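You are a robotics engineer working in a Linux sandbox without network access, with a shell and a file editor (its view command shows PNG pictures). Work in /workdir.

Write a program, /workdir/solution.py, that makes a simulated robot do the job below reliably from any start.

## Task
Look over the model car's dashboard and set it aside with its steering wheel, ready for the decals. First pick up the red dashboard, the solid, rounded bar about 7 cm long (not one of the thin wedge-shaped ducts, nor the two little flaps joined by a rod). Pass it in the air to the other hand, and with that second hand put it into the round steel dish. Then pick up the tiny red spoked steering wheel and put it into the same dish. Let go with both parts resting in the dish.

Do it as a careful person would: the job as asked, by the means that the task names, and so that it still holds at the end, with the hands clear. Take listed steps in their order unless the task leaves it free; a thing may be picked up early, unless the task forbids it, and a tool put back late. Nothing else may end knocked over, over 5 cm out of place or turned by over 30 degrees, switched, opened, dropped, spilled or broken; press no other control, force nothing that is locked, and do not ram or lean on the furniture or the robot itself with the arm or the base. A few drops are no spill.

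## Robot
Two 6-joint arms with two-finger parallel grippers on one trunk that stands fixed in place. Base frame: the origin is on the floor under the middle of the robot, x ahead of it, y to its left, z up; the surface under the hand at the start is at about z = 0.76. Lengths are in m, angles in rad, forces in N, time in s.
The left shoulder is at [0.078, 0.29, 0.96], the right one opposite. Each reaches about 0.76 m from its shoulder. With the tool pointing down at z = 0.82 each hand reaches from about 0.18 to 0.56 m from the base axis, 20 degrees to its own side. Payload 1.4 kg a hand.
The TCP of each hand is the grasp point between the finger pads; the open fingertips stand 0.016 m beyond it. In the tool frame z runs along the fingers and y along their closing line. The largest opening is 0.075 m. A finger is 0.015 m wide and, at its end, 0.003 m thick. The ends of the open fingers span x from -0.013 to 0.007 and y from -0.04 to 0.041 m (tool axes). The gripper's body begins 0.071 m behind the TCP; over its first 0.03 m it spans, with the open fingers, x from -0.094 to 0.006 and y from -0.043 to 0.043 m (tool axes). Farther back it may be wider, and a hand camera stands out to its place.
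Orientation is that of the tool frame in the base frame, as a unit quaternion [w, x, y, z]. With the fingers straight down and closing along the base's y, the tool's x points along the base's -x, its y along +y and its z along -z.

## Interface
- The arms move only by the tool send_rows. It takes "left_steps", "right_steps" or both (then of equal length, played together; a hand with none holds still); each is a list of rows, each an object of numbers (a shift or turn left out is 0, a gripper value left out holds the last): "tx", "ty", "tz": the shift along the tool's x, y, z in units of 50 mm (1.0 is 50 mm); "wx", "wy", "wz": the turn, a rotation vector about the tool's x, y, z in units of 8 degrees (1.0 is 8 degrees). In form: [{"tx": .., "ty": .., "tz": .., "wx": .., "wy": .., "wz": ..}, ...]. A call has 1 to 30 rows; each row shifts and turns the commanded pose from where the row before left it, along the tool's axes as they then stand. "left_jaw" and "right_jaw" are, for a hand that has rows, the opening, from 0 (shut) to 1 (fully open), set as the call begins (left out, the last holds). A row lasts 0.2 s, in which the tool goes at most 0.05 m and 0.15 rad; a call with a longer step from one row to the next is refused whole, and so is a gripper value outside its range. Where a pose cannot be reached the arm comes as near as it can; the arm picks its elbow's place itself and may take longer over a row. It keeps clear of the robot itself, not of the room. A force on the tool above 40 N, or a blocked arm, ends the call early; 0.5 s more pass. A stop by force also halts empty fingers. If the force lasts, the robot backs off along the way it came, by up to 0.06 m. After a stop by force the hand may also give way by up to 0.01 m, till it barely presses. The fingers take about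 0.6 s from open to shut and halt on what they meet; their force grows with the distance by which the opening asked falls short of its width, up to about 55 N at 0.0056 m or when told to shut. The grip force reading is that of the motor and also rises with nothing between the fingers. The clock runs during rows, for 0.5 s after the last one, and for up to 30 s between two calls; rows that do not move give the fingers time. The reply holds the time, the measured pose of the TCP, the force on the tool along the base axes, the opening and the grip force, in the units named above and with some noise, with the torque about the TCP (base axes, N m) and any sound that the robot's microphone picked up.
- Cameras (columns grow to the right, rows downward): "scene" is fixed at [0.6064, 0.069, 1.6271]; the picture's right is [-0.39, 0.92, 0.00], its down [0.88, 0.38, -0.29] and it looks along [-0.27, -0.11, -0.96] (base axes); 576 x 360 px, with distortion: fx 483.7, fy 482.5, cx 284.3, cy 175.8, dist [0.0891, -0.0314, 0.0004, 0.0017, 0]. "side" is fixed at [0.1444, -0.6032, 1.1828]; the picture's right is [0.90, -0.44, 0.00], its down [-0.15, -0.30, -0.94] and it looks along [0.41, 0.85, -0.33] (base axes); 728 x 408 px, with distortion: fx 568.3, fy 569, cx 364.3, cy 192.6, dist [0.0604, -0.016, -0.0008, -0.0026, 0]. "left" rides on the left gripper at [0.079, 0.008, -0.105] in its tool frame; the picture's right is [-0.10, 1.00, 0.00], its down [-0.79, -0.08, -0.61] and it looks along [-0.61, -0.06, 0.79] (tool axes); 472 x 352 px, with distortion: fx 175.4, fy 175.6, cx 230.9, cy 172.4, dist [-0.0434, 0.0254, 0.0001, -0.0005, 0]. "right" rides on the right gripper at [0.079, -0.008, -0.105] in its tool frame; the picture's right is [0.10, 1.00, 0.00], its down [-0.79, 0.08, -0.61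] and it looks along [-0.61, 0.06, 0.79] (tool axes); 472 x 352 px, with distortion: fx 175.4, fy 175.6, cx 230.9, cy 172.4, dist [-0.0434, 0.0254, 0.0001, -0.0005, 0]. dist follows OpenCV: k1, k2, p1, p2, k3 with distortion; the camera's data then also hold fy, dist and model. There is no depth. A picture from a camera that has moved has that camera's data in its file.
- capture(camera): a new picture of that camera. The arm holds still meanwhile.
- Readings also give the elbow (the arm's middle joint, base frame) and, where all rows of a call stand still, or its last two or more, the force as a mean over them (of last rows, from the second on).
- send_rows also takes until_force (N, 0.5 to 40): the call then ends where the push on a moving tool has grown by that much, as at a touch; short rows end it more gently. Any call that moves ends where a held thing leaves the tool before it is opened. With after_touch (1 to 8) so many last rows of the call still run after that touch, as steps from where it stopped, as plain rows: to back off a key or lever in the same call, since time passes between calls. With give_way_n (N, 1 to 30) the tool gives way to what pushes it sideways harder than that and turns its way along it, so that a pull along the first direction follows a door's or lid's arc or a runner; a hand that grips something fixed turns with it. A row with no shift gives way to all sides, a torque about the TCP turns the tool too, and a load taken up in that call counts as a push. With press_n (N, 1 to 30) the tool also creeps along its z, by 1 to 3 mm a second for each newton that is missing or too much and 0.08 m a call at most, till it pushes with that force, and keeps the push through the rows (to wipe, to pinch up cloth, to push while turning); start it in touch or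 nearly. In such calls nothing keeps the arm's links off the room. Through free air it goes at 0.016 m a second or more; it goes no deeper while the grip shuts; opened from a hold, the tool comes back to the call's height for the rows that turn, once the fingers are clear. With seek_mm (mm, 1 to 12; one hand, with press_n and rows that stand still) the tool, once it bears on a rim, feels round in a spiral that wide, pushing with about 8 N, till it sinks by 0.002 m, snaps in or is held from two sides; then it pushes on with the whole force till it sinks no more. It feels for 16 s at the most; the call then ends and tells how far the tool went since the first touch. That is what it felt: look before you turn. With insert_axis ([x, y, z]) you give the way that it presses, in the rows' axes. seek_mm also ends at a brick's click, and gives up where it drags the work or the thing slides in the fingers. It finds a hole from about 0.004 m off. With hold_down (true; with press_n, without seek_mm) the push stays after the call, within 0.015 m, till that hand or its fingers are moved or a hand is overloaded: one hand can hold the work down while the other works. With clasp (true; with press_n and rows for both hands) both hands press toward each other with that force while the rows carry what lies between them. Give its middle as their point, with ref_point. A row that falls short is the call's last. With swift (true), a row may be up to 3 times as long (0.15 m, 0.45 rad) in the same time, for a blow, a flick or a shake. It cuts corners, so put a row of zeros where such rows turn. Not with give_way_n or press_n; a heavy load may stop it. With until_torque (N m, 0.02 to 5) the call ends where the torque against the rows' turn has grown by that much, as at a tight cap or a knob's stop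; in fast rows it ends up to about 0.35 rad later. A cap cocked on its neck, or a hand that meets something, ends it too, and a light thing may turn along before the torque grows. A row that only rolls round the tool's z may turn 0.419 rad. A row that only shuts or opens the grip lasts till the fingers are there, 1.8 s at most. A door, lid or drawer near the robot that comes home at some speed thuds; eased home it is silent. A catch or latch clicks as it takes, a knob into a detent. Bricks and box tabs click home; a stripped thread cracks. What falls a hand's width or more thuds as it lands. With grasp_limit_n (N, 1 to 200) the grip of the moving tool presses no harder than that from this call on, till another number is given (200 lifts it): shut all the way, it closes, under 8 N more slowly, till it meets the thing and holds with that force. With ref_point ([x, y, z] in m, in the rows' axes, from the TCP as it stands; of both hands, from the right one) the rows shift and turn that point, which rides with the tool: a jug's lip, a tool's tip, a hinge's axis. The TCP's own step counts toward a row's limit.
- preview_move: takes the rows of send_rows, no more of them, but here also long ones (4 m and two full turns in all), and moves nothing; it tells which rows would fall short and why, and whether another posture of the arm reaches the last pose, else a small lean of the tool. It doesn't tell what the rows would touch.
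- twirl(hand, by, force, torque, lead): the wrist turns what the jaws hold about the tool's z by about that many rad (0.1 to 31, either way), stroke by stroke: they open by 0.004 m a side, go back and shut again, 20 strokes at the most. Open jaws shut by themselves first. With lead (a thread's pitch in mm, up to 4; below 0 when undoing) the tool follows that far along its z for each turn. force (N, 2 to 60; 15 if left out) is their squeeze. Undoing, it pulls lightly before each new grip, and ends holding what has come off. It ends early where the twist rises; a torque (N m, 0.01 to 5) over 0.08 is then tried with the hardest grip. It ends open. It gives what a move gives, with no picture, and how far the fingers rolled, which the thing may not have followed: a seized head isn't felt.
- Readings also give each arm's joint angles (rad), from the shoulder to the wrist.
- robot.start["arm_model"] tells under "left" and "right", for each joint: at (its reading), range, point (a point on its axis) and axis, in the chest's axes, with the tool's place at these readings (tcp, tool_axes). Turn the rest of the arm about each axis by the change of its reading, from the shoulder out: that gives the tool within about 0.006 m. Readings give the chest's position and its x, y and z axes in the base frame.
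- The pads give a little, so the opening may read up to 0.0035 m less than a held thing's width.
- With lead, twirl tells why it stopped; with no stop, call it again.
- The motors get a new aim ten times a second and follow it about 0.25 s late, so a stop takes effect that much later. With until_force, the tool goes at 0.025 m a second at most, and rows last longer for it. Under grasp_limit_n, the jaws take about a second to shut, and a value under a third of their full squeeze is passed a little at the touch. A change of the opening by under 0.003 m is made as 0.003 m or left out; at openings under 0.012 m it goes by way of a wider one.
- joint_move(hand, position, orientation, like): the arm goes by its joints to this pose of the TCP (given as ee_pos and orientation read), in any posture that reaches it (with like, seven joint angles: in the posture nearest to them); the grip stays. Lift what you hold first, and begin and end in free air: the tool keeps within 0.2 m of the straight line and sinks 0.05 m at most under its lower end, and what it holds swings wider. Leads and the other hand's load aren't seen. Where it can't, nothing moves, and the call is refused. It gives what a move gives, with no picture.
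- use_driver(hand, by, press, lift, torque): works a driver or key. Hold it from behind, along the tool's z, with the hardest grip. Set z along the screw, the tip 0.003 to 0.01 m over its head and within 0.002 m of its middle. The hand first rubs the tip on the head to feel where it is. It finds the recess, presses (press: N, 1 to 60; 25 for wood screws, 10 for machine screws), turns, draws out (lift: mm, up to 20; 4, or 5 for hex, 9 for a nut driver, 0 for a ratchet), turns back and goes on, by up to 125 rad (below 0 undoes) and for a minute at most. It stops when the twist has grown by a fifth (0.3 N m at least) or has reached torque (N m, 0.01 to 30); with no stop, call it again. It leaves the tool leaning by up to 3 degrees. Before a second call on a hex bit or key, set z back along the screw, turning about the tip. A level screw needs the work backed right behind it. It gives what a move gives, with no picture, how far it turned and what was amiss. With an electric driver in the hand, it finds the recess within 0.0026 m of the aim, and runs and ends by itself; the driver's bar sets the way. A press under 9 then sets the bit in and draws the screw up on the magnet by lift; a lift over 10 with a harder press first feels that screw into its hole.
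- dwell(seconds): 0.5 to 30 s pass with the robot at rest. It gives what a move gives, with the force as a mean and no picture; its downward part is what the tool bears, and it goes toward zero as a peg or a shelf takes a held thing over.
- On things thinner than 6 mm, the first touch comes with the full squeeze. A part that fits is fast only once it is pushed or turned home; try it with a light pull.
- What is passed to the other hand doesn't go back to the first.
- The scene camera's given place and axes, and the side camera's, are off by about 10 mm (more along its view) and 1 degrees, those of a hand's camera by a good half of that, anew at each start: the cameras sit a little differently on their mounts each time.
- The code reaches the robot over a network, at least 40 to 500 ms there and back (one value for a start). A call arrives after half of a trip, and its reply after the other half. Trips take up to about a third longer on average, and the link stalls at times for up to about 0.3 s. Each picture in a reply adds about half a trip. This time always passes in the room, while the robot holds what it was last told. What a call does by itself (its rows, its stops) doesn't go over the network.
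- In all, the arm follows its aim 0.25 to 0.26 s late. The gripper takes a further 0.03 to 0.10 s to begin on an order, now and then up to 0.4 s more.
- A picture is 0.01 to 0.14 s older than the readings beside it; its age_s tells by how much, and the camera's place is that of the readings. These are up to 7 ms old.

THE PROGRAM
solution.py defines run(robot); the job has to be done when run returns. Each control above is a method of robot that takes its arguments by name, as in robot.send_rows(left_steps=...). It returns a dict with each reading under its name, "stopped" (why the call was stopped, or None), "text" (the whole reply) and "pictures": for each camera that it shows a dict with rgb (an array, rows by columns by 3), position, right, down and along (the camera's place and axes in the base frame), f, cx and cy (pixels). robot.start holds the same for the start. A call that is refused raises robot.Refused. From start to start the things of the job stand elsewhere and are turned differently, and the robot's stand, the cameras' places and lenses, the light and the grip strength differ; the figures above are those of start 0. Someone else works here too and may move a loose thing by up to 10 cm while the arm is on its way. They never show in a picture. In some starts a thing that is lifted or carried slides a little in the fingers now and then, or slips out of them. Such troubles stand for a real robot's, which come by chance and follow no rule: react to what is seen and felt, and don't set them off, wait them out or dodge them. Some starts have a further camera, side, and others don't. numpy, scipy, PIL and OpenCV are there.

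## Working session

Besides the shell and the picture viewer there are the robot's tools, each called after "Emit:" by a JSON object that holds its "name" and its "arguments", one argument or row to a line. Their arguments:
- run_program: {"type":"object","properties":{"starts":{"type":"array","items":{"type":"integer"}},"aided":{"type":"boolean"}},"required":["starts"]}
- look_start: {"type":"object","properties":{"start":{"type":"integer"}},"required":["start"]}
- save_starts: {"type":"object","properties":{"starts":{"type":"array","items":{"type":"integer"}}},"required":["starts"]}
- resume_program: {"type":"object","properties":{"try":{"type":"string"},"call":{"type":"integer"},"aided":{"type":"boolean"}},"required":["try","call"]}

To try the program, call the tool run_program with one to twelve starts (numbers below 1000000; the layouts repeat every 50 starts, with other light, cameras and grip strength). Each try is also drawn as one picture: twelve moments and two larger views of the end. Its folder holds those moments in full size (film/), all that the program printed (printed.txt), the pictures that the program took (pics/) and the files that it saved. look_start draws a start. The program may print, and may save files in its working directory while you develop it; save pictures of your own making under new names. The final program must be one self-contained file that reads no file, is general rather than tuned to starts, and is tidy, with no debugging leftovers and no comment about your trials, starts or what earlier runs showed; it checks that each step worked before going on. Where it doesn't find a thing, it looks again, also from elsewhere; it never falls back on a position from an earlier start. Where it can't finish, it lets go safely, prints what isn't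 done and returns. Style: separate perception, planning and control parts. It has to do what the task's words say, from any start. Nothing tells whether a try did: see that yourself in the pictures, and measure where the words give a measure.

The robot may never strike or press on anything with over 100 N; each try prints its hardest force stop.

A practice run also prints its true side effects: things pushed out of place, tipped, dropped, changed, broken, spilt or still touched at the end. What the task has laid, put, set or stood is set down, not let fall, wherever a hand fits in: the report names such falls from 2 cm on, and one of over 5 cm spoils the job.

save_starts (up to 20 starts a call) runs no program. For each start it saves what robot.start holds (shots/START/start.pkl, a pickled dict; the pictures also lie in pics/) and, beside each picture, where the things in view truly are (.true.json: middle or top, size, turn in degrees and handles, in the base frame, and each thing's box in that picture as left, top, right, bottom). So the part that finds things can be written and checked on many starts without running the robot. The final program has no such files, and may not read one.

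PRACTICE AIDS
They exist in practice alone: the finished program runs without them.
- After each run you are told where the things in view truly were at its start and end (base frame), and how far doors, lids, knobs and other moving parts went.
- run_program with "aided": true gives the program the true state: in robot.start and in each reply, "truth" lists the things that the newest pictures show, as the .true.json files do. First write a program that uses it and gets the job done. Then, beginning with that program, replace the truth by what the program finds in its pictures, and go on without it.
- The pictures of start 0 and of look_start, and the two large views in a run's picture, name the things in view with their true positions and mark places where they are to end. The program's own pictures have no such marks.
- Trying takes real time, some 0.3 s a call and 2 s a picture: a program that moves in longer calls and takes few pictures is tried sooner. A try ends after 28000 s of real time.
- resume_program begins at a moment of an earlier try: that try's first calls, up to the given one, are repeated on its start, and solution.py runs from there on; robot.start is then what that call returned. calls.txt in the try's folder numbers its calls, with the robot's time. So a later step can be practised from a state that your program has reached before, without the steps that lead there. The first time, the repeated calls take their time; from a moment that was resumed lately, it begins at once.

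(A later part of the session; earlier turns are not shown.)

View /workdir/dev/m.png

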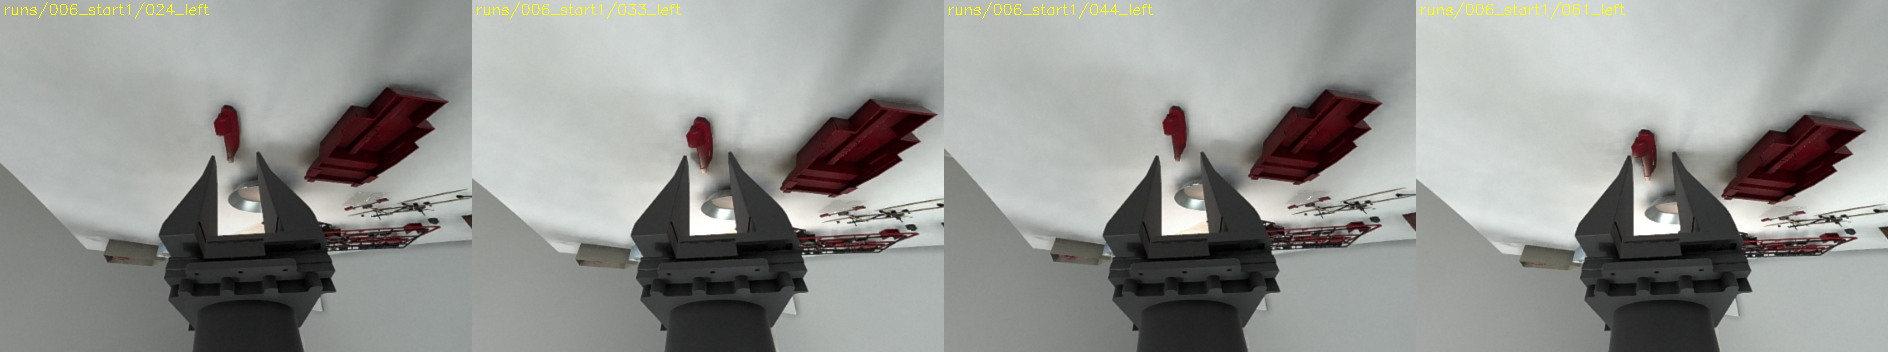

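```bash
cd /workdir && ls && wc -l src/*.py && cat src/1_head.py src/2_perception.py
```

```text
dev
pics
runs
shots
solution.py
src
start0
  133 src/1_head.py
  383 src/2_perception.py
  228 src/3_planning.py
  334 src/4_control.py
 1078 total
"""Set a model car's dashboard and steering wheel aside in the steel dish.

One hand picks the dashboard up and passes it in the air to the other, which lays it in the
dish; the steering wheel is then laid beside it. The fixed cameras only tell roughly where
things are. Every grasp and release is aimed with the hand cameras, relative to the fingers.

Poses are 4x4 matrices; lengths are in m and angles in rad.
"""
from dataclasses import dataclass, replace
from functools import partial

import cv2
import numpy as np
from numpy.linalg import inv, norm
from scipy import ndimage
from scipy.spatial import cKDTree
from scipy.spatial.transform import Rotation

DEG = np.pi / 180
DOWN = np.array([0.0, 0.0, -1.0])
TABLE_Z = 0.76
BENCH_MIDDLE = np.array([0.5, 0.0, TABLE_Z])
BENCH_RADIUS = 0.48

DASHBOARD_LENGTH = 0.067
DASHBOARD_THICKNESS = 0.008
DASHBOARD_WIDTHS = np.array([11.5, 18, 18, 13, 12.5, 11.5, 7.5, 5.5]) / 1000  # hood end first
WHEEL_RADIUS = 0.008
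DISH_RADIUS = 0.042
DISH_FLOOR_RADIUS = 0.029
DISH_HEIGHT = 0.017
DISH_DEPTH = 0.0155

FULL_OPENING = 0.075
TIP_Z = 0.016
FINGER_EDGE_X = 0.006
# Sections of a finger from tip to root, in tool axes: z, x of the sloping edge, and the
# thickness at the straight and at the sloping edge.
FINGER_SECTIONS = ((TIP_Z, -0.0050, 0.0027, 0.002), (-0.0114, -0.0293, 0.0075, 0.003),
                   (-0.035, -0.0502, 0.0172, 0.005), (-0.060, -0.0940, 0.0330, 0.015))
# The outermost corners of the fingers' roots and of the hand camera.
BODY_POINTS = np.array([(x, side * y, z) for side in (-1, 1) for x, y, z in (
    (-0.110, 0.045, -0.055), (0.006, 0.045, -0.055), (0.075, 0.030, -0.090), (0.108, 0.030, -0.110))])
PINCH_Z = 0.013
# How far each joint trails its aim before friction lets it move.
JOINT_LAG = np.array([0.2, 0.6, 0.25, 0.1, 0.2, 0.25]) * DEG

HOVER = 0.06
CARRY_HEIGHT = 0.04
HANDOVER_HEIGHT = 0.075
HANDOVER_SPACING = 0.023
STANDOFFS = (0.06, 0.03)
FINGER_GAP = 0.011
RELEASE_GAP = 0.009
DASHBOARD_GRIP = 20
WHEEL_GRIP = 8
# Holds on the dashboard: the end left free (1 is the thin one), the offset from its middle
# toward the thin end, and a cost.
GIVING_HOLDS = ((1, 0.0, 0.0), (-1, 0.005, 0.0))
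CARRYING_HOLDS = ((1, 0.0, 0.0), (-1, 0.0, 0.0))
# Places and headings from which the left hand looks over the bench; mirrored for the right.
LOOKOUTS = ((0.40, 0.15, -20 * DEG), (0.46, 0.02, -35 * DEG), (0.30, 0.05, -45 * DEG), (0.42, 0.32, 5 * DEG))


class Setback(Exception):
    """A step did not work; the job may try again."""


# --------------------------------------------------------------------------------------------
# Geometry
# --------------------------------------------------------------------------------------------

def pose_of(axes=np.eye(3), origin=(0, 0, 0)):
    pose = np.eye(4)
    pose[:3, :3], pose[:3, 3] = axes, origin
    return pose


def poses_of(rotations):
    poses = np.tile(np.eye(4), (len(rotations), 1, 1))
    poses[:, :3, :3] = rotations.as_matrix()
    return poses


def shift(x=0.0, y=0.0, z=0.0):
    return pose_of(origin=(x, y, z))


def turn(x=0.0, y=0.0, z=0.0):
    return pose_of(cv2.Rodrigues(np.array([x, y, z], float))[0])


def rotation_vector(pose):
    return Rotation.from_matrix(pose[..., :3, :3]).as_rotvec()


def close_to(pose, other, distance, angle):
    """Whether two poses agree, heights aside."""
    return norm((pose - other)[:2, 3]) < distance and norm(rotation_vector(inv(pose) @ other)) < angle


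def apply(pose, points):
    """Transform points by one pose or by a stack of poses."""
    return np.asarray(points) @ np.swapaxes(pose[..., :3, :3], -1, -2) + (
        pose[..., None, :3, 3] if pose.ndim > 2 else pose[:3, 3])


def unit(vectors):
    return vectors / (norm(vectors, axis=-1, keepdims=True) + 1e-12)


def grid(*axes):
    return np.stack(np.meshgrid(*axes, indexing="ij"), -1)


def circle(radius, count):
    bearings = np.linspace(0, 2 * np.pi, count, endpoint=False)
    return radius * np.column_stack([np.cos(bearings), np.sin(bearings), np.zeros(count)])


def finger_sections(opening):
    """Corners of both fingers, indexed by finger, section and corner."""
    finger = np.array([[(FINGER_EDGE_X, 0, z), (FINGER_EDGE_X, straight, z), (x, sloping, z), (x, 0, z)]
                       for z, x, straight, sloping in FINGER_SECTIONS]) + (0, opening / 2, 0)
    return np.stack([finger, finger * (1, -1, 1)])


def fingertip_points(opening):
    """Points along the edges of the last few centimetres of both fingers."""
    sections = finger_sections(opening)
    return np.linspace(sections[:, 0], sections[:, 1], 8).reshape(-1, 3)


# --------------------------------------------------------------------------------------------
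# Perception
# --------------------------------------------------------------------------------------------

def redness(rgb):
    """About 0 on grey and on warm light, and 0.3 to 1 on the red plastic."""
    logs = np.log(rgb.astype(np.float32) + 20)
    bright = logs.sum(2) >= np.percentile(logs.sum(2), 60)
    logs -= np.median(logs[bright] - logs[bright].mean(1, keepdims=True), 0)
    return logs[..., 0] - logs[..., 1] - np.maximum(logs[..., 1] - logs[..., 2], 0)


def sample(image, pixels, outside=0.0):
    return ndimage.map_coordinates(image, [pixels[..., 1], pixels[..., 0]], output=np.float32,
                                   order=1, cval=outside)


def grow(mask, cells):
    size = 2 * int(round(cells)) + 1
    return cv2.dilate(mask.astype(np.uint8), cv2.getStructuringElement(cv2.MORPH_ELLIPSE, (size, size))) > 0


class View:
    """A picture with its camera's lens and pose."""

    def __init__(self, picture):
        rgb = np.asarray(picture["rgb"])
        axes = np.column_stack([picture[name] for name in ("right", "down", "along")])
        self.pose = pose_of(Rotation.from_matrix(axes).as_matrix(), picture["position"])
        self.focal = np.array([picture["f"], picture.get("fy", picture["f"])])
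        self.middle = np.array([picture["cx"], picture["cy"]])
        self.field = 1.25 * norm(self.middle / self.focal)
        self.distortion = picture.get("dist", np.zeros(5))
        self.red = redness(rgb)
        self.light = cv2.GaussianBlur(rgb[..., 1].astype(np.float32), (0, 0), 0.6)
        self.hidden = np.zeros(self.red.shape, bool)

    def lens(self, points):
        """Pixels of points given in the camera's frame; those out of view land beyond the border."""
        k1, k2, p1, p2, k3 = self.distortion
        depth = np.maximum(points[..., 2], norm(points[..., :2], axis=-1) / self.field + 1e-9)
        x, y = points[..., 0] / depth, points[..., 1] / depth
        r2 = x * x + y * y
        radial = 1 + r2 * (k1 + r2 * (k2 + r2 * k3))
        bent = np.stack([x * radial + 2 * p1 * x * y + p2 * (r2 + 2 * x * x),
                         y * radial + 2 * p2 * x * y + p1 * (r2 + 2 * y * y)], -1)
        return bent * self.focal + self.middle

    def project(self, points):
        return self.lens(apply(inv(self.pose), points))

    def mask_of(self, solids):
        """Silhouette of convex solids whose corners are given in the camera's frame."""
        mask = np.zeros(self.red.shape, np.uint8)
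        for corners in solids:
            cv2.fillConvexPoly(mask, cv2.convexHull(np.round(self.lens(corners)).astype(np.int32)), 1)
        return mask > 0

    def ride_on(self, tool, mount, opening):
        """Place a hand camera by its calibrated mount and mark what its own gripper hides."""
        body = grid([-0.094, 0.008], [-0.055, 0.055], [-0.058, -0.110]).reshape(-1, 3)
        self.pose = tool @ mount
        self.hidden = self.mask_of(apply(inv(mount), [*finger_solids(opening), body]))
        self.hidden[-25:] = True
        return self


class Chart:
    """A view redrawn on a level plane around a point, so that things can be measured on it."""

    def __init__(self, view, centre, z, radius, step):
        offsets = np.arange(-radius, radius, step)
        points = grid(centre[0] + offsets, centre[1] + offsets, [z])[:, :, 0]
        pixels = view.project(points)
        self.step = step
        self.xy = points[..., :2]
        self.seen = sample(view.hidden, pixels, outside=1.0) < 0.5
        self.red = sample(view.red, pixels) * self.seen
        self.light = sample(view.light, pixels)

    def smooth(self, image, size):
        return cv2.GaussianBlur(image.astype(np.float32), (0, 0), size / self.step)

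    def ring(self, inner, outer):
        """Kernel that averages over a ring, and the bearing of each of its cells."""
        reach = int(np.ceil(outer / self.step))
        x, y = np.mgrid[-reach:reach + 1, -reach:reach + 1] * self.step
        kernel = (np.hypot(x, y) >= inner) & (np.hypot(x, y) <= outer)
        return kernel / kernel.sum(), np.arctan2(y, x)

    def ring_mean(self, image, inner, outer):
        return cv2.filter2D(image.astype(np.float32), -1, self.ring(inner, outer)[0],
                            borderType=cv2.BORDER_CONSTANT)

    def slopes(self):
        """Relative change of brightness per mm, along x and y."""
        usable = ~grow(~self.seen, 0.004 / self.step)
        return np.array(np.gradient(np.log(self.smooth(self.light, 0.0008) + 20))) * usable * 0.001 / self.step

    def clutter(self):
        """Points on the outlines of whatever lies on the table; soft shadows have none."""
        return self.xy[(norm(self.slopes(), axis=0) > 0.05) | (self.red > 0.3)]


@dataclass
class Outline:
    """Points on a model's outline in one view; `place` maps parameters to the model's pose in the camera."""
    view: View
    place: callable
    points: np.ndarray
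    normals: np.ndarray

    def pixels(self, parameters):
        return self.view.lens(apply(self.place(parameters), self.points))

    def contrast(self, candidates):
        """How much darker the picture is inside the outline than outside, for each set of parameters."""
        pixels = self.view.lens(apply(np.array([self.place(c) for c in candidates]), self.points))
        outside, inside = (np.log(sample(self.view.light, pixels + side * self.normals) + 10) for side in (2, -2))
        return np.clip(outside - inside, -0.7, 0.7).sum(1)

    def edges(self, parameters, reach):
        """The strongest edge across the outline near each point, and whether there is one."""
        steps = np.arange(-reach, reach + 0.01, 0.25)
        lines = self.pixels(parameters)[:, None] + steps[:, None] * self.normals[:, None]
        half = 0.75 * self.normals[:, None]
        rise = sample(self.view.light, lines + half) - sample(self.view.light, lines - half)
        rise = ndimage.gaussian_filter1d(rise, 1.5, axis=1, mode="nearest")
        best = rise.argmax(1)
        return lines[np.arange(len(lines)), best], (rise.max(1) > 6) & (best > 0) & (best < len(steps) - 1)


def fit_outlines(outlines_at, start, spread, reaches=(5, 4, 3, 2, 2, 2)):
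    """Fit parameters, expected within `spread` of zero, so that outlines lie on the pictures' edges.

    Returns them with the share of outline points that found their edge.
    """
    parameters, spread = np.array(start, float), np.array(spread)
    for reach in reaches:
        outlines = outlines_at(parameters)
        edges, found = zip(*(outline.edges(parameters, reach) for outline in outlines))
        found = np.concatenate(found)
        if found.sum() < 12:
            return parameters, 0.0

        def gaps(values):
            return np.concatenate([((outline.pixels(values) - edge) * outline.normals).sum(1)
                                   for outline, edge in zip(outlines, edges)])

        for _ in range(4):
            gap = gaps(parameters)
            slope = np.column_stack([(gaps(parameters + 1e-5 * d) - gap) / 1e-5 for d in np.eye(len(spread))])
            weight = found / (1 + (4 * gap / reach) ** 2) / 0.4 ** 2
            parameters = parameters - np.linalg.solve(slope.T * weight @ slope + np.diag(spread ** -2),
                                                      slope.T @ (weight * gap) + parameters / spread ** 2)
    return parameters, np.mean(found & (np.abs(gaps(parameters)) < 0.4 * reach))


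def nudge(parameters):
    return shift(*parameters[:3]) @ turn(*parameters[3:])


def finger_solids(opening):
    """Both fingers as convex pieces."""
    sections = finger_sections(opening)
    return np.concatenate([sections[:, :-1], sections[:, 1:]], 2).reshape(-1, 8, 3)


def finger_outline(view, place, parameters, opening):
    """The visible outline of a pair of fingers, without their roots."""
    solids = finger_solids(opening)
    in_camera = apply(place(parameters), solids)
    points, normals = [np.zeros((0, 3))], [np.zeros((0, 2))]
    for corners, pixels in zip(solids, view.lens(in_camera)):
        hull = cv2.convexHull(pixels.astype(np.float32), returnPoints=False).ravel()
        for a, b in zip(hull, np.roll(hull, -1)):
            count = int(round(norm(pixels[b] - pixels[a]) / 2.5))
            normal = unit((pixels[b] - pixels[a])[::-1] * (1, -1))
            points.append(corners[a] + np.outer((np.arange(count) + 0.5) / max(count, 1), corners[b] - corners[a]))
            normals.append(np.tile(normal * np.sign(normal @ (pixels[a] - pixels.mean(0))), (count, 1)))
    points, normals = np.vstack(points), np.vstack(normals)
    beyond = view.lens(apply(place(parameters), points)) + 2 * normals
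    covered = view.mask_of(in_camera) | grow(view.hidden, 3) | grow(view.red > 0.25, 2)
    keep = (sample(covered, beyond, outside=1.0) < 0.2) & (points[:, 2] > -0.034) & (points[:, 0] > -0.031)
    return Outline(view, place, points[keep], normals[keep])


def fit_fingers(outlines_at, search, spread):
    """Search shifts of up to `search` for the fingers, then fit shift and turn closely."""
    offsets = np.arange(-search, search + 1e-6, 0.003)
    candidates = grid(offsets, offsets, offsets, [0], [0], [0]).reshape(-1, 6)
    contrast = sum(outline.contrast(candidates) for outline in outlines_at(np.zeros(6)))
    fits = [fit_outlines(outlines_at, candidates[i], spread) for i in np.argsort(-contrast)[[0, 3, 9]]]
    parameters, quality = max(fits, key=lambda fit: fit[1])
    return nudge(parameters), quality


def calibrate_mount(mount, shots):
    """Correct a hand camera's pose on its tool from (view, opening) shots of its own fingers."""
    def place(parameters):
        return inv(mount @ nudge(parameters))

    correction, quality = fit_fingers(
        lambda parameters: [finger_outline(view, place, parameters, opening) for view, opening in shots],
        search=0.018, spread=[0.006] * 3 + [0.5 * DEG] * 3)
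    return mount @ correction, quality


def locate_other_hand(view, tool, opening, other_view, other_tool, other_opening):
    """Where the other tool truly is as reckoned from this one, each camera seeing the other's fingers."""
    def other_in_camera(parameters):
        return inv(view.pose) @ other_tool @ nudge(parameters)

    def this_in_other_camera(parameters):
        return inv(other_view.pose) @ other_tool @ inv(other_tool @ nudge(parameters)) @ tool

    correction, quality = fit_fingers(
        lambda parameters: [finger_outline(view, other_in_camera, parameters, other_opening),
                            finger_outline(other_view, this_in_other_camera, parameters, opening)],
        search=0.027, spread=[0.015] * 3 + [5 * DEG] * 3)
    return other_tool @ correction if quality > 0.55 else None


class RedPart:
    """A red patch on a chart, measured along its long axis, which points to the thinner end."""

    def __init__(self, points, step, whole=True):
        axis = np.linalg.eigh(np.cov(points.T))[1][:, 1]
        along = (points - points.mean(0)) @ axis
        self.axis = axis if along.max() > -along.min() else -axis
        self.across = self.axis[::-1] * (-1, 1)
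        self.centre = points.mean(0) + axis * (along.max() + along.min()) / 2
        self.length = np.ptp(along) + step
        self.area = len(points) * step ** 2
        self.points, self.step, self.whole = points, step, whole

    def section(self, offset):
        """Middle and width of the stretch that a fingertip covers at this offset from the centre."""
        local = (self.points - self.centre) @ np.column_stack([self.axis, self.across])
        away = np.abs(local[:, 0] - offset)
        low, high = np.percentile(local[away <= away.min() + 0.005, 1], [1, 99])
        return self.centre + offset * self.axis + (low + high) / 2 * self.across, high - low + self.step

    def dashboard_misfit(self):
        """Around 1 for the dashboard's size and taper, far more for other shapes."""
        counts = np.histogram(self.points @ self.axis, len(DASHBOARD_WIDTHS))[0]
        widths = counts * self.step ** 2 / (self.length / len(counts))
        filled = self.area / (cv2.contourArea(cv2.convexHull(self.points.astype(np.float32))) + 1e-9)
        return (((self.length - DASHBOARD_LENGTH - 0.001) / 0.004) ** 2
                + np.mean(((widths - DASHBOARD_WIDTHS - 0.001) / 0.0025) ** 2) + (max(0, 0.8 - filled) / 0.06) ** 2)


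def red_parts(chart, threshold=0.22):
    mask = ~grow(~grow(chart.red > threshold, 0.001 / chart.step), 0.001 / chart.step)
    labels, _ = ndimage.label(ndimage.binary_fill_holes(mask))
    border = grow(~chart.seen, 0.0015 / chart.step)
    border[[0, -1]] = border[:, [0, -1]] = True
    parts = []
    for label, window in enumerate(ndimage.find_objects(labels), 1):
        cells = labels[window] == label
        if cells.sum() * chart.step ** 2 > 40e-6:
            parts.append(RedPart(chart.xy[window][cells], chart.step, not border[window][cells].any()))
    return parts


def find_dashboards(view, centre, radius, step):
    """Red parts shaped like the dashboard, the likeliest first."""
    parts = red_parts(Chart(view, centre, centre[2] + 0.005, radius, step))
    return sorted((part for part in parts if part.dashboard_misfit() < 9), key=RedPart.dashboard_misfit)


def find_wheels(view, centre, radius, step):
    """Lone, round, openwork red spots of the steering wheel's size, the likeliest first."""
    chart = Chart(view, centre, centre[2] + 0.003, radius, step)
    inside, around = (0, WHEEL_RADIUS + 0.0005), (WHEEL_RADIUS + 0.003, WHEEL_RADIUS + 0.006)
    red = chart.ring_mean(np.minimum(chart.red, 0.5), *inside) - chart.ring_mean(np.minimum(chart.red, 0.5), *around)
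    peaks = (red > 0.04) & (red == ndimage.maximum_filter(red, int(0.02 / step)))
    rim = (chart.ring_mean(chart.light, WHEEL_RADIUS + 0.0005, WHEEL_RADIUS + 0.0025)
           - chart.ring_mean(chart.light, WHEEL_RADIUS - 0.002, WHEEL_RADIUS))
    found = []
    for row, column in np.argwhere(peaks):
        reach = int(0.003 / step)
        window = np.s_[max(row - reach, 0):row + reach + 1, max(column - reach, 0):column + reach + 1]
        middle = np.append(chart.xy[window].reshape(-1, 2)[rim[window].argmax()], centre[2] + 0.003)
        rings = middle + np.array([0.3, 0.6, 0.9, 1.6])[:, None, None] * circle(WHEEL_RADIUS, 24)
        light, colour = (sample(image, view.project(rings)) for image in (view.light, view.red))
        light = light / (np.median(light[3]) + 1)
        openwork = 0.4 < light[1].mean() < 0.92 and np.percentile(light[1], 85) > 0.55
        lone = np.mean((colour[3] < 0.12) & (light[3] > 0.75)) > 0.7
        if openwork and lone and np.mean(light[2] < 0.92) > 0.85 and np.median(colour[3]) < 0.1:
            wheel = RedPart(rings[:3, :, :2].reshape(-1, 2), step)
            wheel.length = 2 * WHEEL_RADIUS
            found.append((light[2].std() + light[3].std() - min(red[row, column], 0.1), wheel))
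    return [wheel for _, wheel in sorted(found, key=lambda entry: entry[0])]


@dataclass
class Dish:
    """The steel dish, by the middle of its rim."""
    rim: np.ndarray

    @property
    def centre(self):
        return self.rim[:2]


def fit_dish(view, rim):
    """Refine the middle of the dish's rim, its height included, and rate how much it looks like the dish."""
    covered = grow(view.hidden | (view.red > 0.3), 3)
    edge = circle(DISH_RADIUS, 90)
    millimetre = np.ptp(view.project(rim + edge), axis=0).max() / (2000 * DISH_RADIUS)

    def place(parameters):
        return inv(view.pose) @ shift(*(rim + parameters))

    def outlines_at(parameters):
        pixels = view.lens(apply(place(parameters), edge))
        normals = unit((np.roll(pixels, 1, 0) - np.roll(pixels, -1, 0))[:, ::-1] * (1, -1))
        normals *= np.sign(np.sum(normals * (pixels - pixels.mean(0))))
        keep = sample(covered, pixels, outside=1.0) < 0.5
        return [Outline(view, place, edge[keep], normals[keep])]

    reaches = np.maximum(millimetre * np.array([5, 4, 3, 2, 2, 2]), 2)
    correction, quality = fit_outlines(outlines_at, np.zeros(3), [0.01, 0.01, 0.005], reaches)
    wall = view.project(rim + correction + circle(DISH_RADIUS - 0.004, 90) - (0, 0, 0.004))
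    wall = np.log(sample(view.light, wall[sample(covered, wall, outside=1.0) < 0.5]) + 20)
    even = np.mean(np.abs(np.diff(wall)) < 0.1) if len(wall) >= 30 else 0
    return rim + correction, quality * even


def find_dishes(view, centre, radius, step, sureness=0.48):
    """Round, dark-walled things of the dish's size, the likeliest first."""
    chart = Chart(view, centre, centre[2] + DISH_HEIGHT, radius, step)
    usable = ~grow(~chart.seen | (chart.red > 0.3), 0.004 / step)
    slopes = chart.slopes() * usable
    slopes *= norm(slopes, axis=0) / (norm(slopes, axis=0) ** 2 + 0.02 ** 2)
    band = DISH_RADIUS - 0.002, DISH_RADIUS + 0.002
    kernel, bearing = chart.ring(*band)
    outward = sum(cv2.filter2D(slope.astype(np.float32), -1, kernel * wave(bearing), borderType=cv2.BORDER_CONSTANT)
                  for slope, wave in zip(slopes, (np.cos, np.sin)))
    outward /= np.maximum(chart.ring_mean(usable, *band), 0.5)
    peaks = (outward > 0.3) & (outward == ndimage.maximum_filter(outward, int(0.06 / step)))
    fits = [fit_dish(view, np.append(xy, centre[2] + DISH_HEIGHT)) for xy in chart.xy[peaks]]
    rated = [(quality * roundness, rim) for (rim, quality), roundness in zip(fits, outward[peaks])]
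    return [Dish(rim) for rating, rim in sorted(rated, key=lambda entry: -entry[0]) if rating > sureness]


def red_in_dish(view, rim):
    """Points of the red parts that lie in the dish."""
    chart = Chart(view, rim, rim[2] - DISH_DEPTH + 0.007, DISH_RADIUS + 0.002, 0.0005)
    return chart.xy[(chart.red > 0.25) & (norm(chart.xy - rim[:2], axis=-1) < DISH_RADIUS)]


def clutter_around(view, part, table):
    """Outline points of the other things near a part."""
    points = Chart(view, part.centre, table + 0.003, 0.08, 0.001).clutter()
    return points[cKDTree(part.points).query(points)[0] > 0.005]


def measure_held_bar(tool, views):
    """The held dashboard's pose in the tool's frame and its width where the second hand is to take it.

    Its free end is the space beside the fingers that both views show as red. None if there is none.
    """
    step = 0.001
    space = grid(np.arange(0.008, 0.070, step), np.arange(-0.022, 0.022, step), np.arange(-0.035, 0.055, step))
    red = np.array([sample(view.red, view.project(apply(tool, space))) for view in views])
    labels, _ = ndimage.label((red.min(0) > 0.08) & (red.max(0) > 0.2))  # one face may be pale with glare
    at_fingers = np.bincount(labels[:10].ravel(), minlength=2)[1:]
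    if at_fingers.max() < 40:
        return None
    points = space[labels == at_fingers.argmax() + 1]
    spine = np.array([points[points[:, 0] == x].mean(0) for x in np.unique(points[:, 0])])
    axis = np.linalg.eigh(np.cov(np.vstack([spine, [(0, 0, PINCH_Z)] * 4]).T))[1][:, 2]
    axis *= np.sign(axis[0])
    under = unit(np.cross(axis, (0, 1, 0)))
    frame = pose_of(np.column_stack([axis, np.cross(under, axis), under]), (0, 0, PINCH_Z))
    local = apply(inv(frame), points)
    away = np.abs(local[:, 0] - HANDOVER_SPACING)
    low, high = np.percentile(local[away <= away.min() + 0.005], [1, 99], axis=0)
    centre = np.append(local[:, 0].max() - DASHBOARD_LENGTH / 2, (low + high)[1:] / 2)
    return frame @ shift(*centre), high[1] - low[1] + step
```

```bash
cd /workdir && cat src/3_planning.py
```

```text
# --------------------------------------------------------------------------------------------
# Planning
# --------------------------------------------------------------------------------------------

class Arm:
    """An arm's kinematics, for many poses at once."""

    def __init__(self, readings, side):
        model = {name: np.array(value) for name, value in readings["arm_model"][side].items()}
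        chest = pose_of(np.transpose(readings["chest axes"]), readings["chest position"])
        moving = np.ptp(model["range"], axis=1) > 0
        self.home, self.limits = model["at"][moving], model["range"][moving]
        self.points = apply(chest, model["point"][moving])
        self.axes = unit(model["axis"][moving] @ chest[:3, :3].T)
        self.tool = chest @ pose_of(Rotation.from_matrix(model["tool_axes"].T).as_matrix(), model["tcp"])
        upper_arm, forearm = unit(np.diff(self.points[1:4], axis=0))
        self.limits[2, 0] = self.home[2] - np.arccos(upper_arm @ forearm) + 20 * DEG

    def forward(self, angles):
        """Tool poses for rows of joint angles, and their Jacobians."""
        chain, axes, points = np.eye(4)[None], [], []
        for axis, point, angle in zip(self.axes, self.points, (angles - self.home).T):
            chain = chain @ shift(*point) @ poses_of(Rotation.from_rotvec(np.outer(angle, axis))) @ shift(*-point)
            axes.append(chain[:, :3, :3] @ axis)
            points.append(chain[:, :3, :3] @ point + chain[:, :3, 3])
        poses = chain @ self.tool
        jacobians = np.concatenate([np.cross(axes, poses[:, :3, 3] - points), axes], 2)
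        return poses, jacobians.transpose(1, 2, 0)

    def solve(self, poses):
        """Joint angles for tool poses, and the least angle left to a joint's limit (below 0: out of reach)."""
        angles = np.tile(self.home, (len(poses), 1))
        weights = np.repeat([1, 0.1], 3)
        for _ in range(22):
            reached, jacobians = self.forward(angles)
            error = weights * np.hstack([(poses - reached)[:, :3, 3], rotation_vector(poses @ inv(reached))])
            jacobians = weights[:, None] * jacobians
            transposed = jacobians.transpose(0, 2, 1)
            change = np.linalg.solve(transposed @ jacobians + 2e-5 * np.eye(6), transposed @ error[..., None])[..., 0]
            angles = np.clip(angles + np.clip(change, -0.3, 0.3), *self.limits.T)
        margin = np.minimum(angles - self.limits[:, 0], self.limits[:, 1] - angles).min(1)
        return angles, np.where(norm(error, axis=1) < 5e-4, margin, -1)

    def strain(self, poses):
        """A cost that grows as a joint nears its limit."""
        margin = self.solve(poses)[1]
        return np.where(margin > 2 * DEG, (np.maximum(22 * DEG - margin, 0) / (6 * DEG)) ** 2, np.inf)

    def path(self, start, goal):
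        """Joint angles from start to goal along a straight line, easing in and out."""
        ends = self.solve(np.array([start, goal]))[0]
        size = max(norm((goal - start)[:3, 3]) / 0.022, norm(ends[1] - ends[0]) / 0.085)
        share = (1 - np.cos(np.linspace(0, np.pi, int(size + 2 * size ** 0.5) + 3)))[:, None] / 2
        poses = self.forward(ends[0] + share * (ends[1] - ends[0]))[0]
        poses[:, :3, 3] = start[:3, 3] + share * (goal - start)[:3, 3]
        return self.solve(poses)[0]


@dataclass
class Load:
    """A held part as a box in the tool's frame. Its x runs along the part, its z toward the underside."""
    pose: np.ndarray
    size: tuple

    def points(self):
        """Points along the box's edges, drawn in toward its ends as the parts are."""
        points = grid(np.linspace(-1, 1, 9), [-1, 1], [-1, 1]).reshape(-1, 3)
        points[:, 1:] *= 1 - 0.6 * points[:, :1] ** 4
        return apply(self.pose, points * self.size / 2)


@dataclass
class Grasp:
    """A tool pose with the open fingertips on the table, either side of a part."""
    pose: np.ndarray
    opening: float
    load: Load
    cost: float
    spot: np.ndarray
    offset: float

    def moved_to(self, part, table):
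        """The same grasp on the part as it is now seen."""
        spot = np.append(part.section(self.offset)[0], table)
        return replace(self, pose=shift(*(spot - self.spot)) @ self.pose, spot=spot)


def cheapest(costs, further_costs, batch=250):
    """Index and total of the cheapest option; `further_costs` is only asked about those that may still win."""
    best, lowest = None, np.inf
    for indices in np.array_split(np.argsort(costs), len(costs) // batch + 1):
        if costs[indices[0]] >= lowest:
            break
        totals = costs[indices] + further_costs(indices)
        if totals.min() < lowest:
            best, lowest = indices[totals.argmin()], totals.min()
    return best, lowest


def leanings(headings, rolls, pitches):
    """Tool orientations with the fingers down: x along a heading, rolled about x, then pitched about y."""
    angles = grid(headings, rolls, pitches).reshape(-1, 3)
    return poses_of(Rotation.from_euler("ZXY", angles + (0, np.pi, 0))), angles.T


def turning_cost(poses, present):
    """A small cost that keeps a plan from flipping between equally good orientations."""
    return np.minimum(norm(rotation_vector(poses @ inv(present)), axis=1) / (15 * DEG), 1.0)


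def reach_cost(arm, poses):
    return np.maximum(arm.strain(poses), arm.strain(shift(z=HOVER) @ poses))


def best_grasp(arm, present, poses, pitches, costs, spot, end, offset, size, clutter):
    """Stand each orientation on the table around a spot, and take the cheapest that is clear and in reach."""
    opening = size[1] + 2 * FINGER_GAP
    pinches = np.column_stack([-0.0005 - 0.005 * pitches, 0 * pitches, 0 * pitches + PINCH_Z])
    poses[:, :3, 3] = spot - np.einsum("nij,nj->ni", poses[:, :3, :3], pinches)
    poses[:, 2, 3] += spot[2] - apply(poses, fingertip_points(opening))[..., 2].min(1)
    costs = np.where(apply(poses, BODY_POINTS)[..., 2].min(1) > spot[2] + 0.028, costs, np.inf)
    tree = cKDTree(clutter)

    def further_costs(indices):
        points = apply(poses[indices], fingertip_points(opening))
        gaps = np.where(points[..., 2] < spot[2] + 0.024, tree.query(points[..., :2])[0], np.inf).min(1)
        return (np.maximum(0.007 - gaps, 0) / 0.003) ** 2 + reach_cost(arm, poses[indices])

    best, cost = cheapest(costs + turning_cost(poses, present), further_costs)
    if best is None:
        return None
    load = Load(shift(*pinches[best]) @ turn(y=-pitches[best]) @ shift(x=-end * offset), size)
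    return Grasp(poses[best], opening, load, cost, spot, offset)


def plan_dashboard_grasp(arm, present, part, table, clutter, holds=GIVING_HOLDS):
    """Grasp the dashboard across its width at one of the given holds. None if it is out of reach."""
    grasps = []
    for end, offset, dislike in holds:
        middle, width = part.section(offset)
        heading = np.arctan2(*(end * part.axis)[::-1])
        poses, (headings, rolls, pitches) = leanings(heading + np.arange(-24, 25, 8) * DEG, np.arange(-32, 33, 4) * DEG,
                                                     np.arange(-35, 16, 5) * DEG)
        costs = dislike + ((headings - heading) / (10 * DEG)) ** 2 + (rolls / (7 * DEG)) ** 2 + (pitches / (20 * DEG)) ** 2
        grasps.append(best_grasp(arm, present, poses, pitches, costs, np.append(middle, table), end, offset,
                                 (DASHBOARD_LENGTH, width, DASHBOARD_THICKNESS), clutter))
    return min(filter(None, grasps), key=lambda grasp: grasp.cost, default=None)


def plan_wheel_grasp(arm, present, part, table, clutter):
    """Grasp the steering wheel across its rim with both fingertips equally low. None if it is out of reach."""
    poses, (_, rolls, pitches) = leanings(np.arange(0, 360, 10) * DEG, np.arange(-6, 7, 3) * DEG,
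                                          np.arange(-35, 16, 5) * DEG)
    costs = (rolls / (2 * DEG)) ** 2 + (pitches / (20 * DEG)) ** 2
    return best_grasp(arm, present, poses, pitches, costs, np.append(part.centre, table), 1, 0.0,
                      (2 * WHEEL_RADIUS, 2 * WHEEL_RADIUS, 0.003), clutter)


def taking_pose(load, side):
    """The second tool's pose in the first one's frame: facing it along the bar, a quarter turn round."""
    axis, centre = load.pose[:3, 0], load.pose[:3, 3]
    along = ((0, 0, PINCH_Z) - centre) @ axis + HANDOVER_SPACING + 0.012 * max(axis[2], 0)
    along = min(along, load.size[0] / 2 - 0.007)
    depth = TIP_Z - 0.002 - load.size[1] / 2
    return load.pose @ shift(x=along) @ turn(x=-side * np.pi / 2) @ turn(z=np.pi) @ shift(z=-depth)


def plan_handover(giver, taker, load):
    """The first tool's pose for the handover, and the side from which the second comes.

    The bar is held level over the table, and each tool leans toward its own shoulder.
    """
    places = grid([0.41, 0.44], [-0.04, 0.0, 0.04], [TABLE_Z + HANDOVER_HEIGHT]).reshape(-1, 3)
    bars, (_, rolls, _) = leanings(np.arange(0, 360, 10) * DEG, np.array([-55, -45, -35, 35, 45, 55]) * DEG, [0])
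    toward_giver = bars[:, 1, 2] * np.sign(taker.points[0, 1]) > 0.3
    bars, rolls = bars[toward_giver], np.tile(rolls[toward_giver], len(places))
    giving = np.concatenate([shift(*place) @ bars for place in places]) @ inv(load.pose)
    taking = np.where(rolls[:, None, None] > 0, giving @ taking_pose(load, 1), giving @ taking_pose(load, -1))
    margins = np.min([giver.solve(giving)[1] + 8 * DEG, taker.solve(taking)[1],
                      taker.solve(taking @ shift(z=-STANDOFFS[0]))[1]], 0)
    best = np.argmax(margins - 0.3 * np.abs(np.abs(rolls) - 45 * DEG))
    if margins[best] < 0:
        raise Setback("no pose for the handover is in reach")
    return giving[best], np.sign(rolls[best])


def dish_surface(dish, contents, points):
    """Height of the table, the dish or what lies in it, under each point."""
    floor = dish.rim[2] - DISH_DEPTH
    heights = np.interp(norm(points[..., :2] - dish.centre, axis=-1),
                        [DISH_FLOOR_RADIUS, DISH_RADIUS, DISH_RADIUS + 0.005, DISH_RADIUS + 0.008],
                        [floor, dish.rim[2], dish.rim[2], floor])
    covered = cKDTree(contents).query(points[..., :2], distance_upper_bound=0.002)[0] < 1
    return np.where(covered, dish.rim[2], heights)


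def free_spots(dish, contents):
    """The middle of an empty dish, else the roomiest spot on either side of what lies in it."""
    if len(contents) == 0:
        return [dish.centre]
    offsets = np.arange(-DISH_FLOOR_RADIUS, DISH_FLOOR_RADIUS, 0.001)
    spots = dish.centre + grid(offsets, offsets).reshape(-1, 2)
    room = np.minimum(cKDTree(contents).query(spots)[0], DISH_FLOOR_RADIUS + 0.003 - norm(spots - dish.centre, axis=1))
    first = spots[room.argmax()]
    return [first, spots[np.where(norm(spots - first, axis=1) > 0.032, room, -1).argmax()]]


def plan_release(arm, present, load, opening, dish, contents):
    """The tool pose that brings a held part lowest in the dish, right way up and with room to open."""
    turned, (_, rolls, pitches) = leanings(np.arange(0, 360, 10) * DEG, np.arange(-50, 51, 5) * DEG,
                                           np.arange(-35, 16, 5) * DEG)
    outline = np.vstack([load.points(), fingertip_points(opening)[::3]])
    underside = (turned @ load.pose)[:, 2, 2]
    poses, costs = [], []
    for spot in free_spots(dish, contents):
        options = turned.copy()
        options[:, :3, 3] = np.append(spot, dish.rim[2] - DISH_DEPTH) - (turned @ load.pose)[:, :3, 3]
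        points = apply(options, outline)
        height = (dish_surface(dish, contents, points) - points[..., 2]).max(1)
        options[:, 2, 3] += height
        cost = (height / 0.005) ** 2 + (rolls / (40 * DEG)) ** 2 + (pitches / (40 * DEG)) ** 2 + 3 * underside
        poses.append(options)
        costs.append(np.where(apply(options, BODY_POINTS)[..., 2].min(1) > dish.rim[2] + 0.012, cost, np.inf))
    poses = np.concatenate(poses)
    best, cost = cheapest(np.concatenate(costs) + turning_cost(poses, present), lambda i: reach_cost(arm, poses[i]))
    return (None if best is None else poses[best]), cost
```

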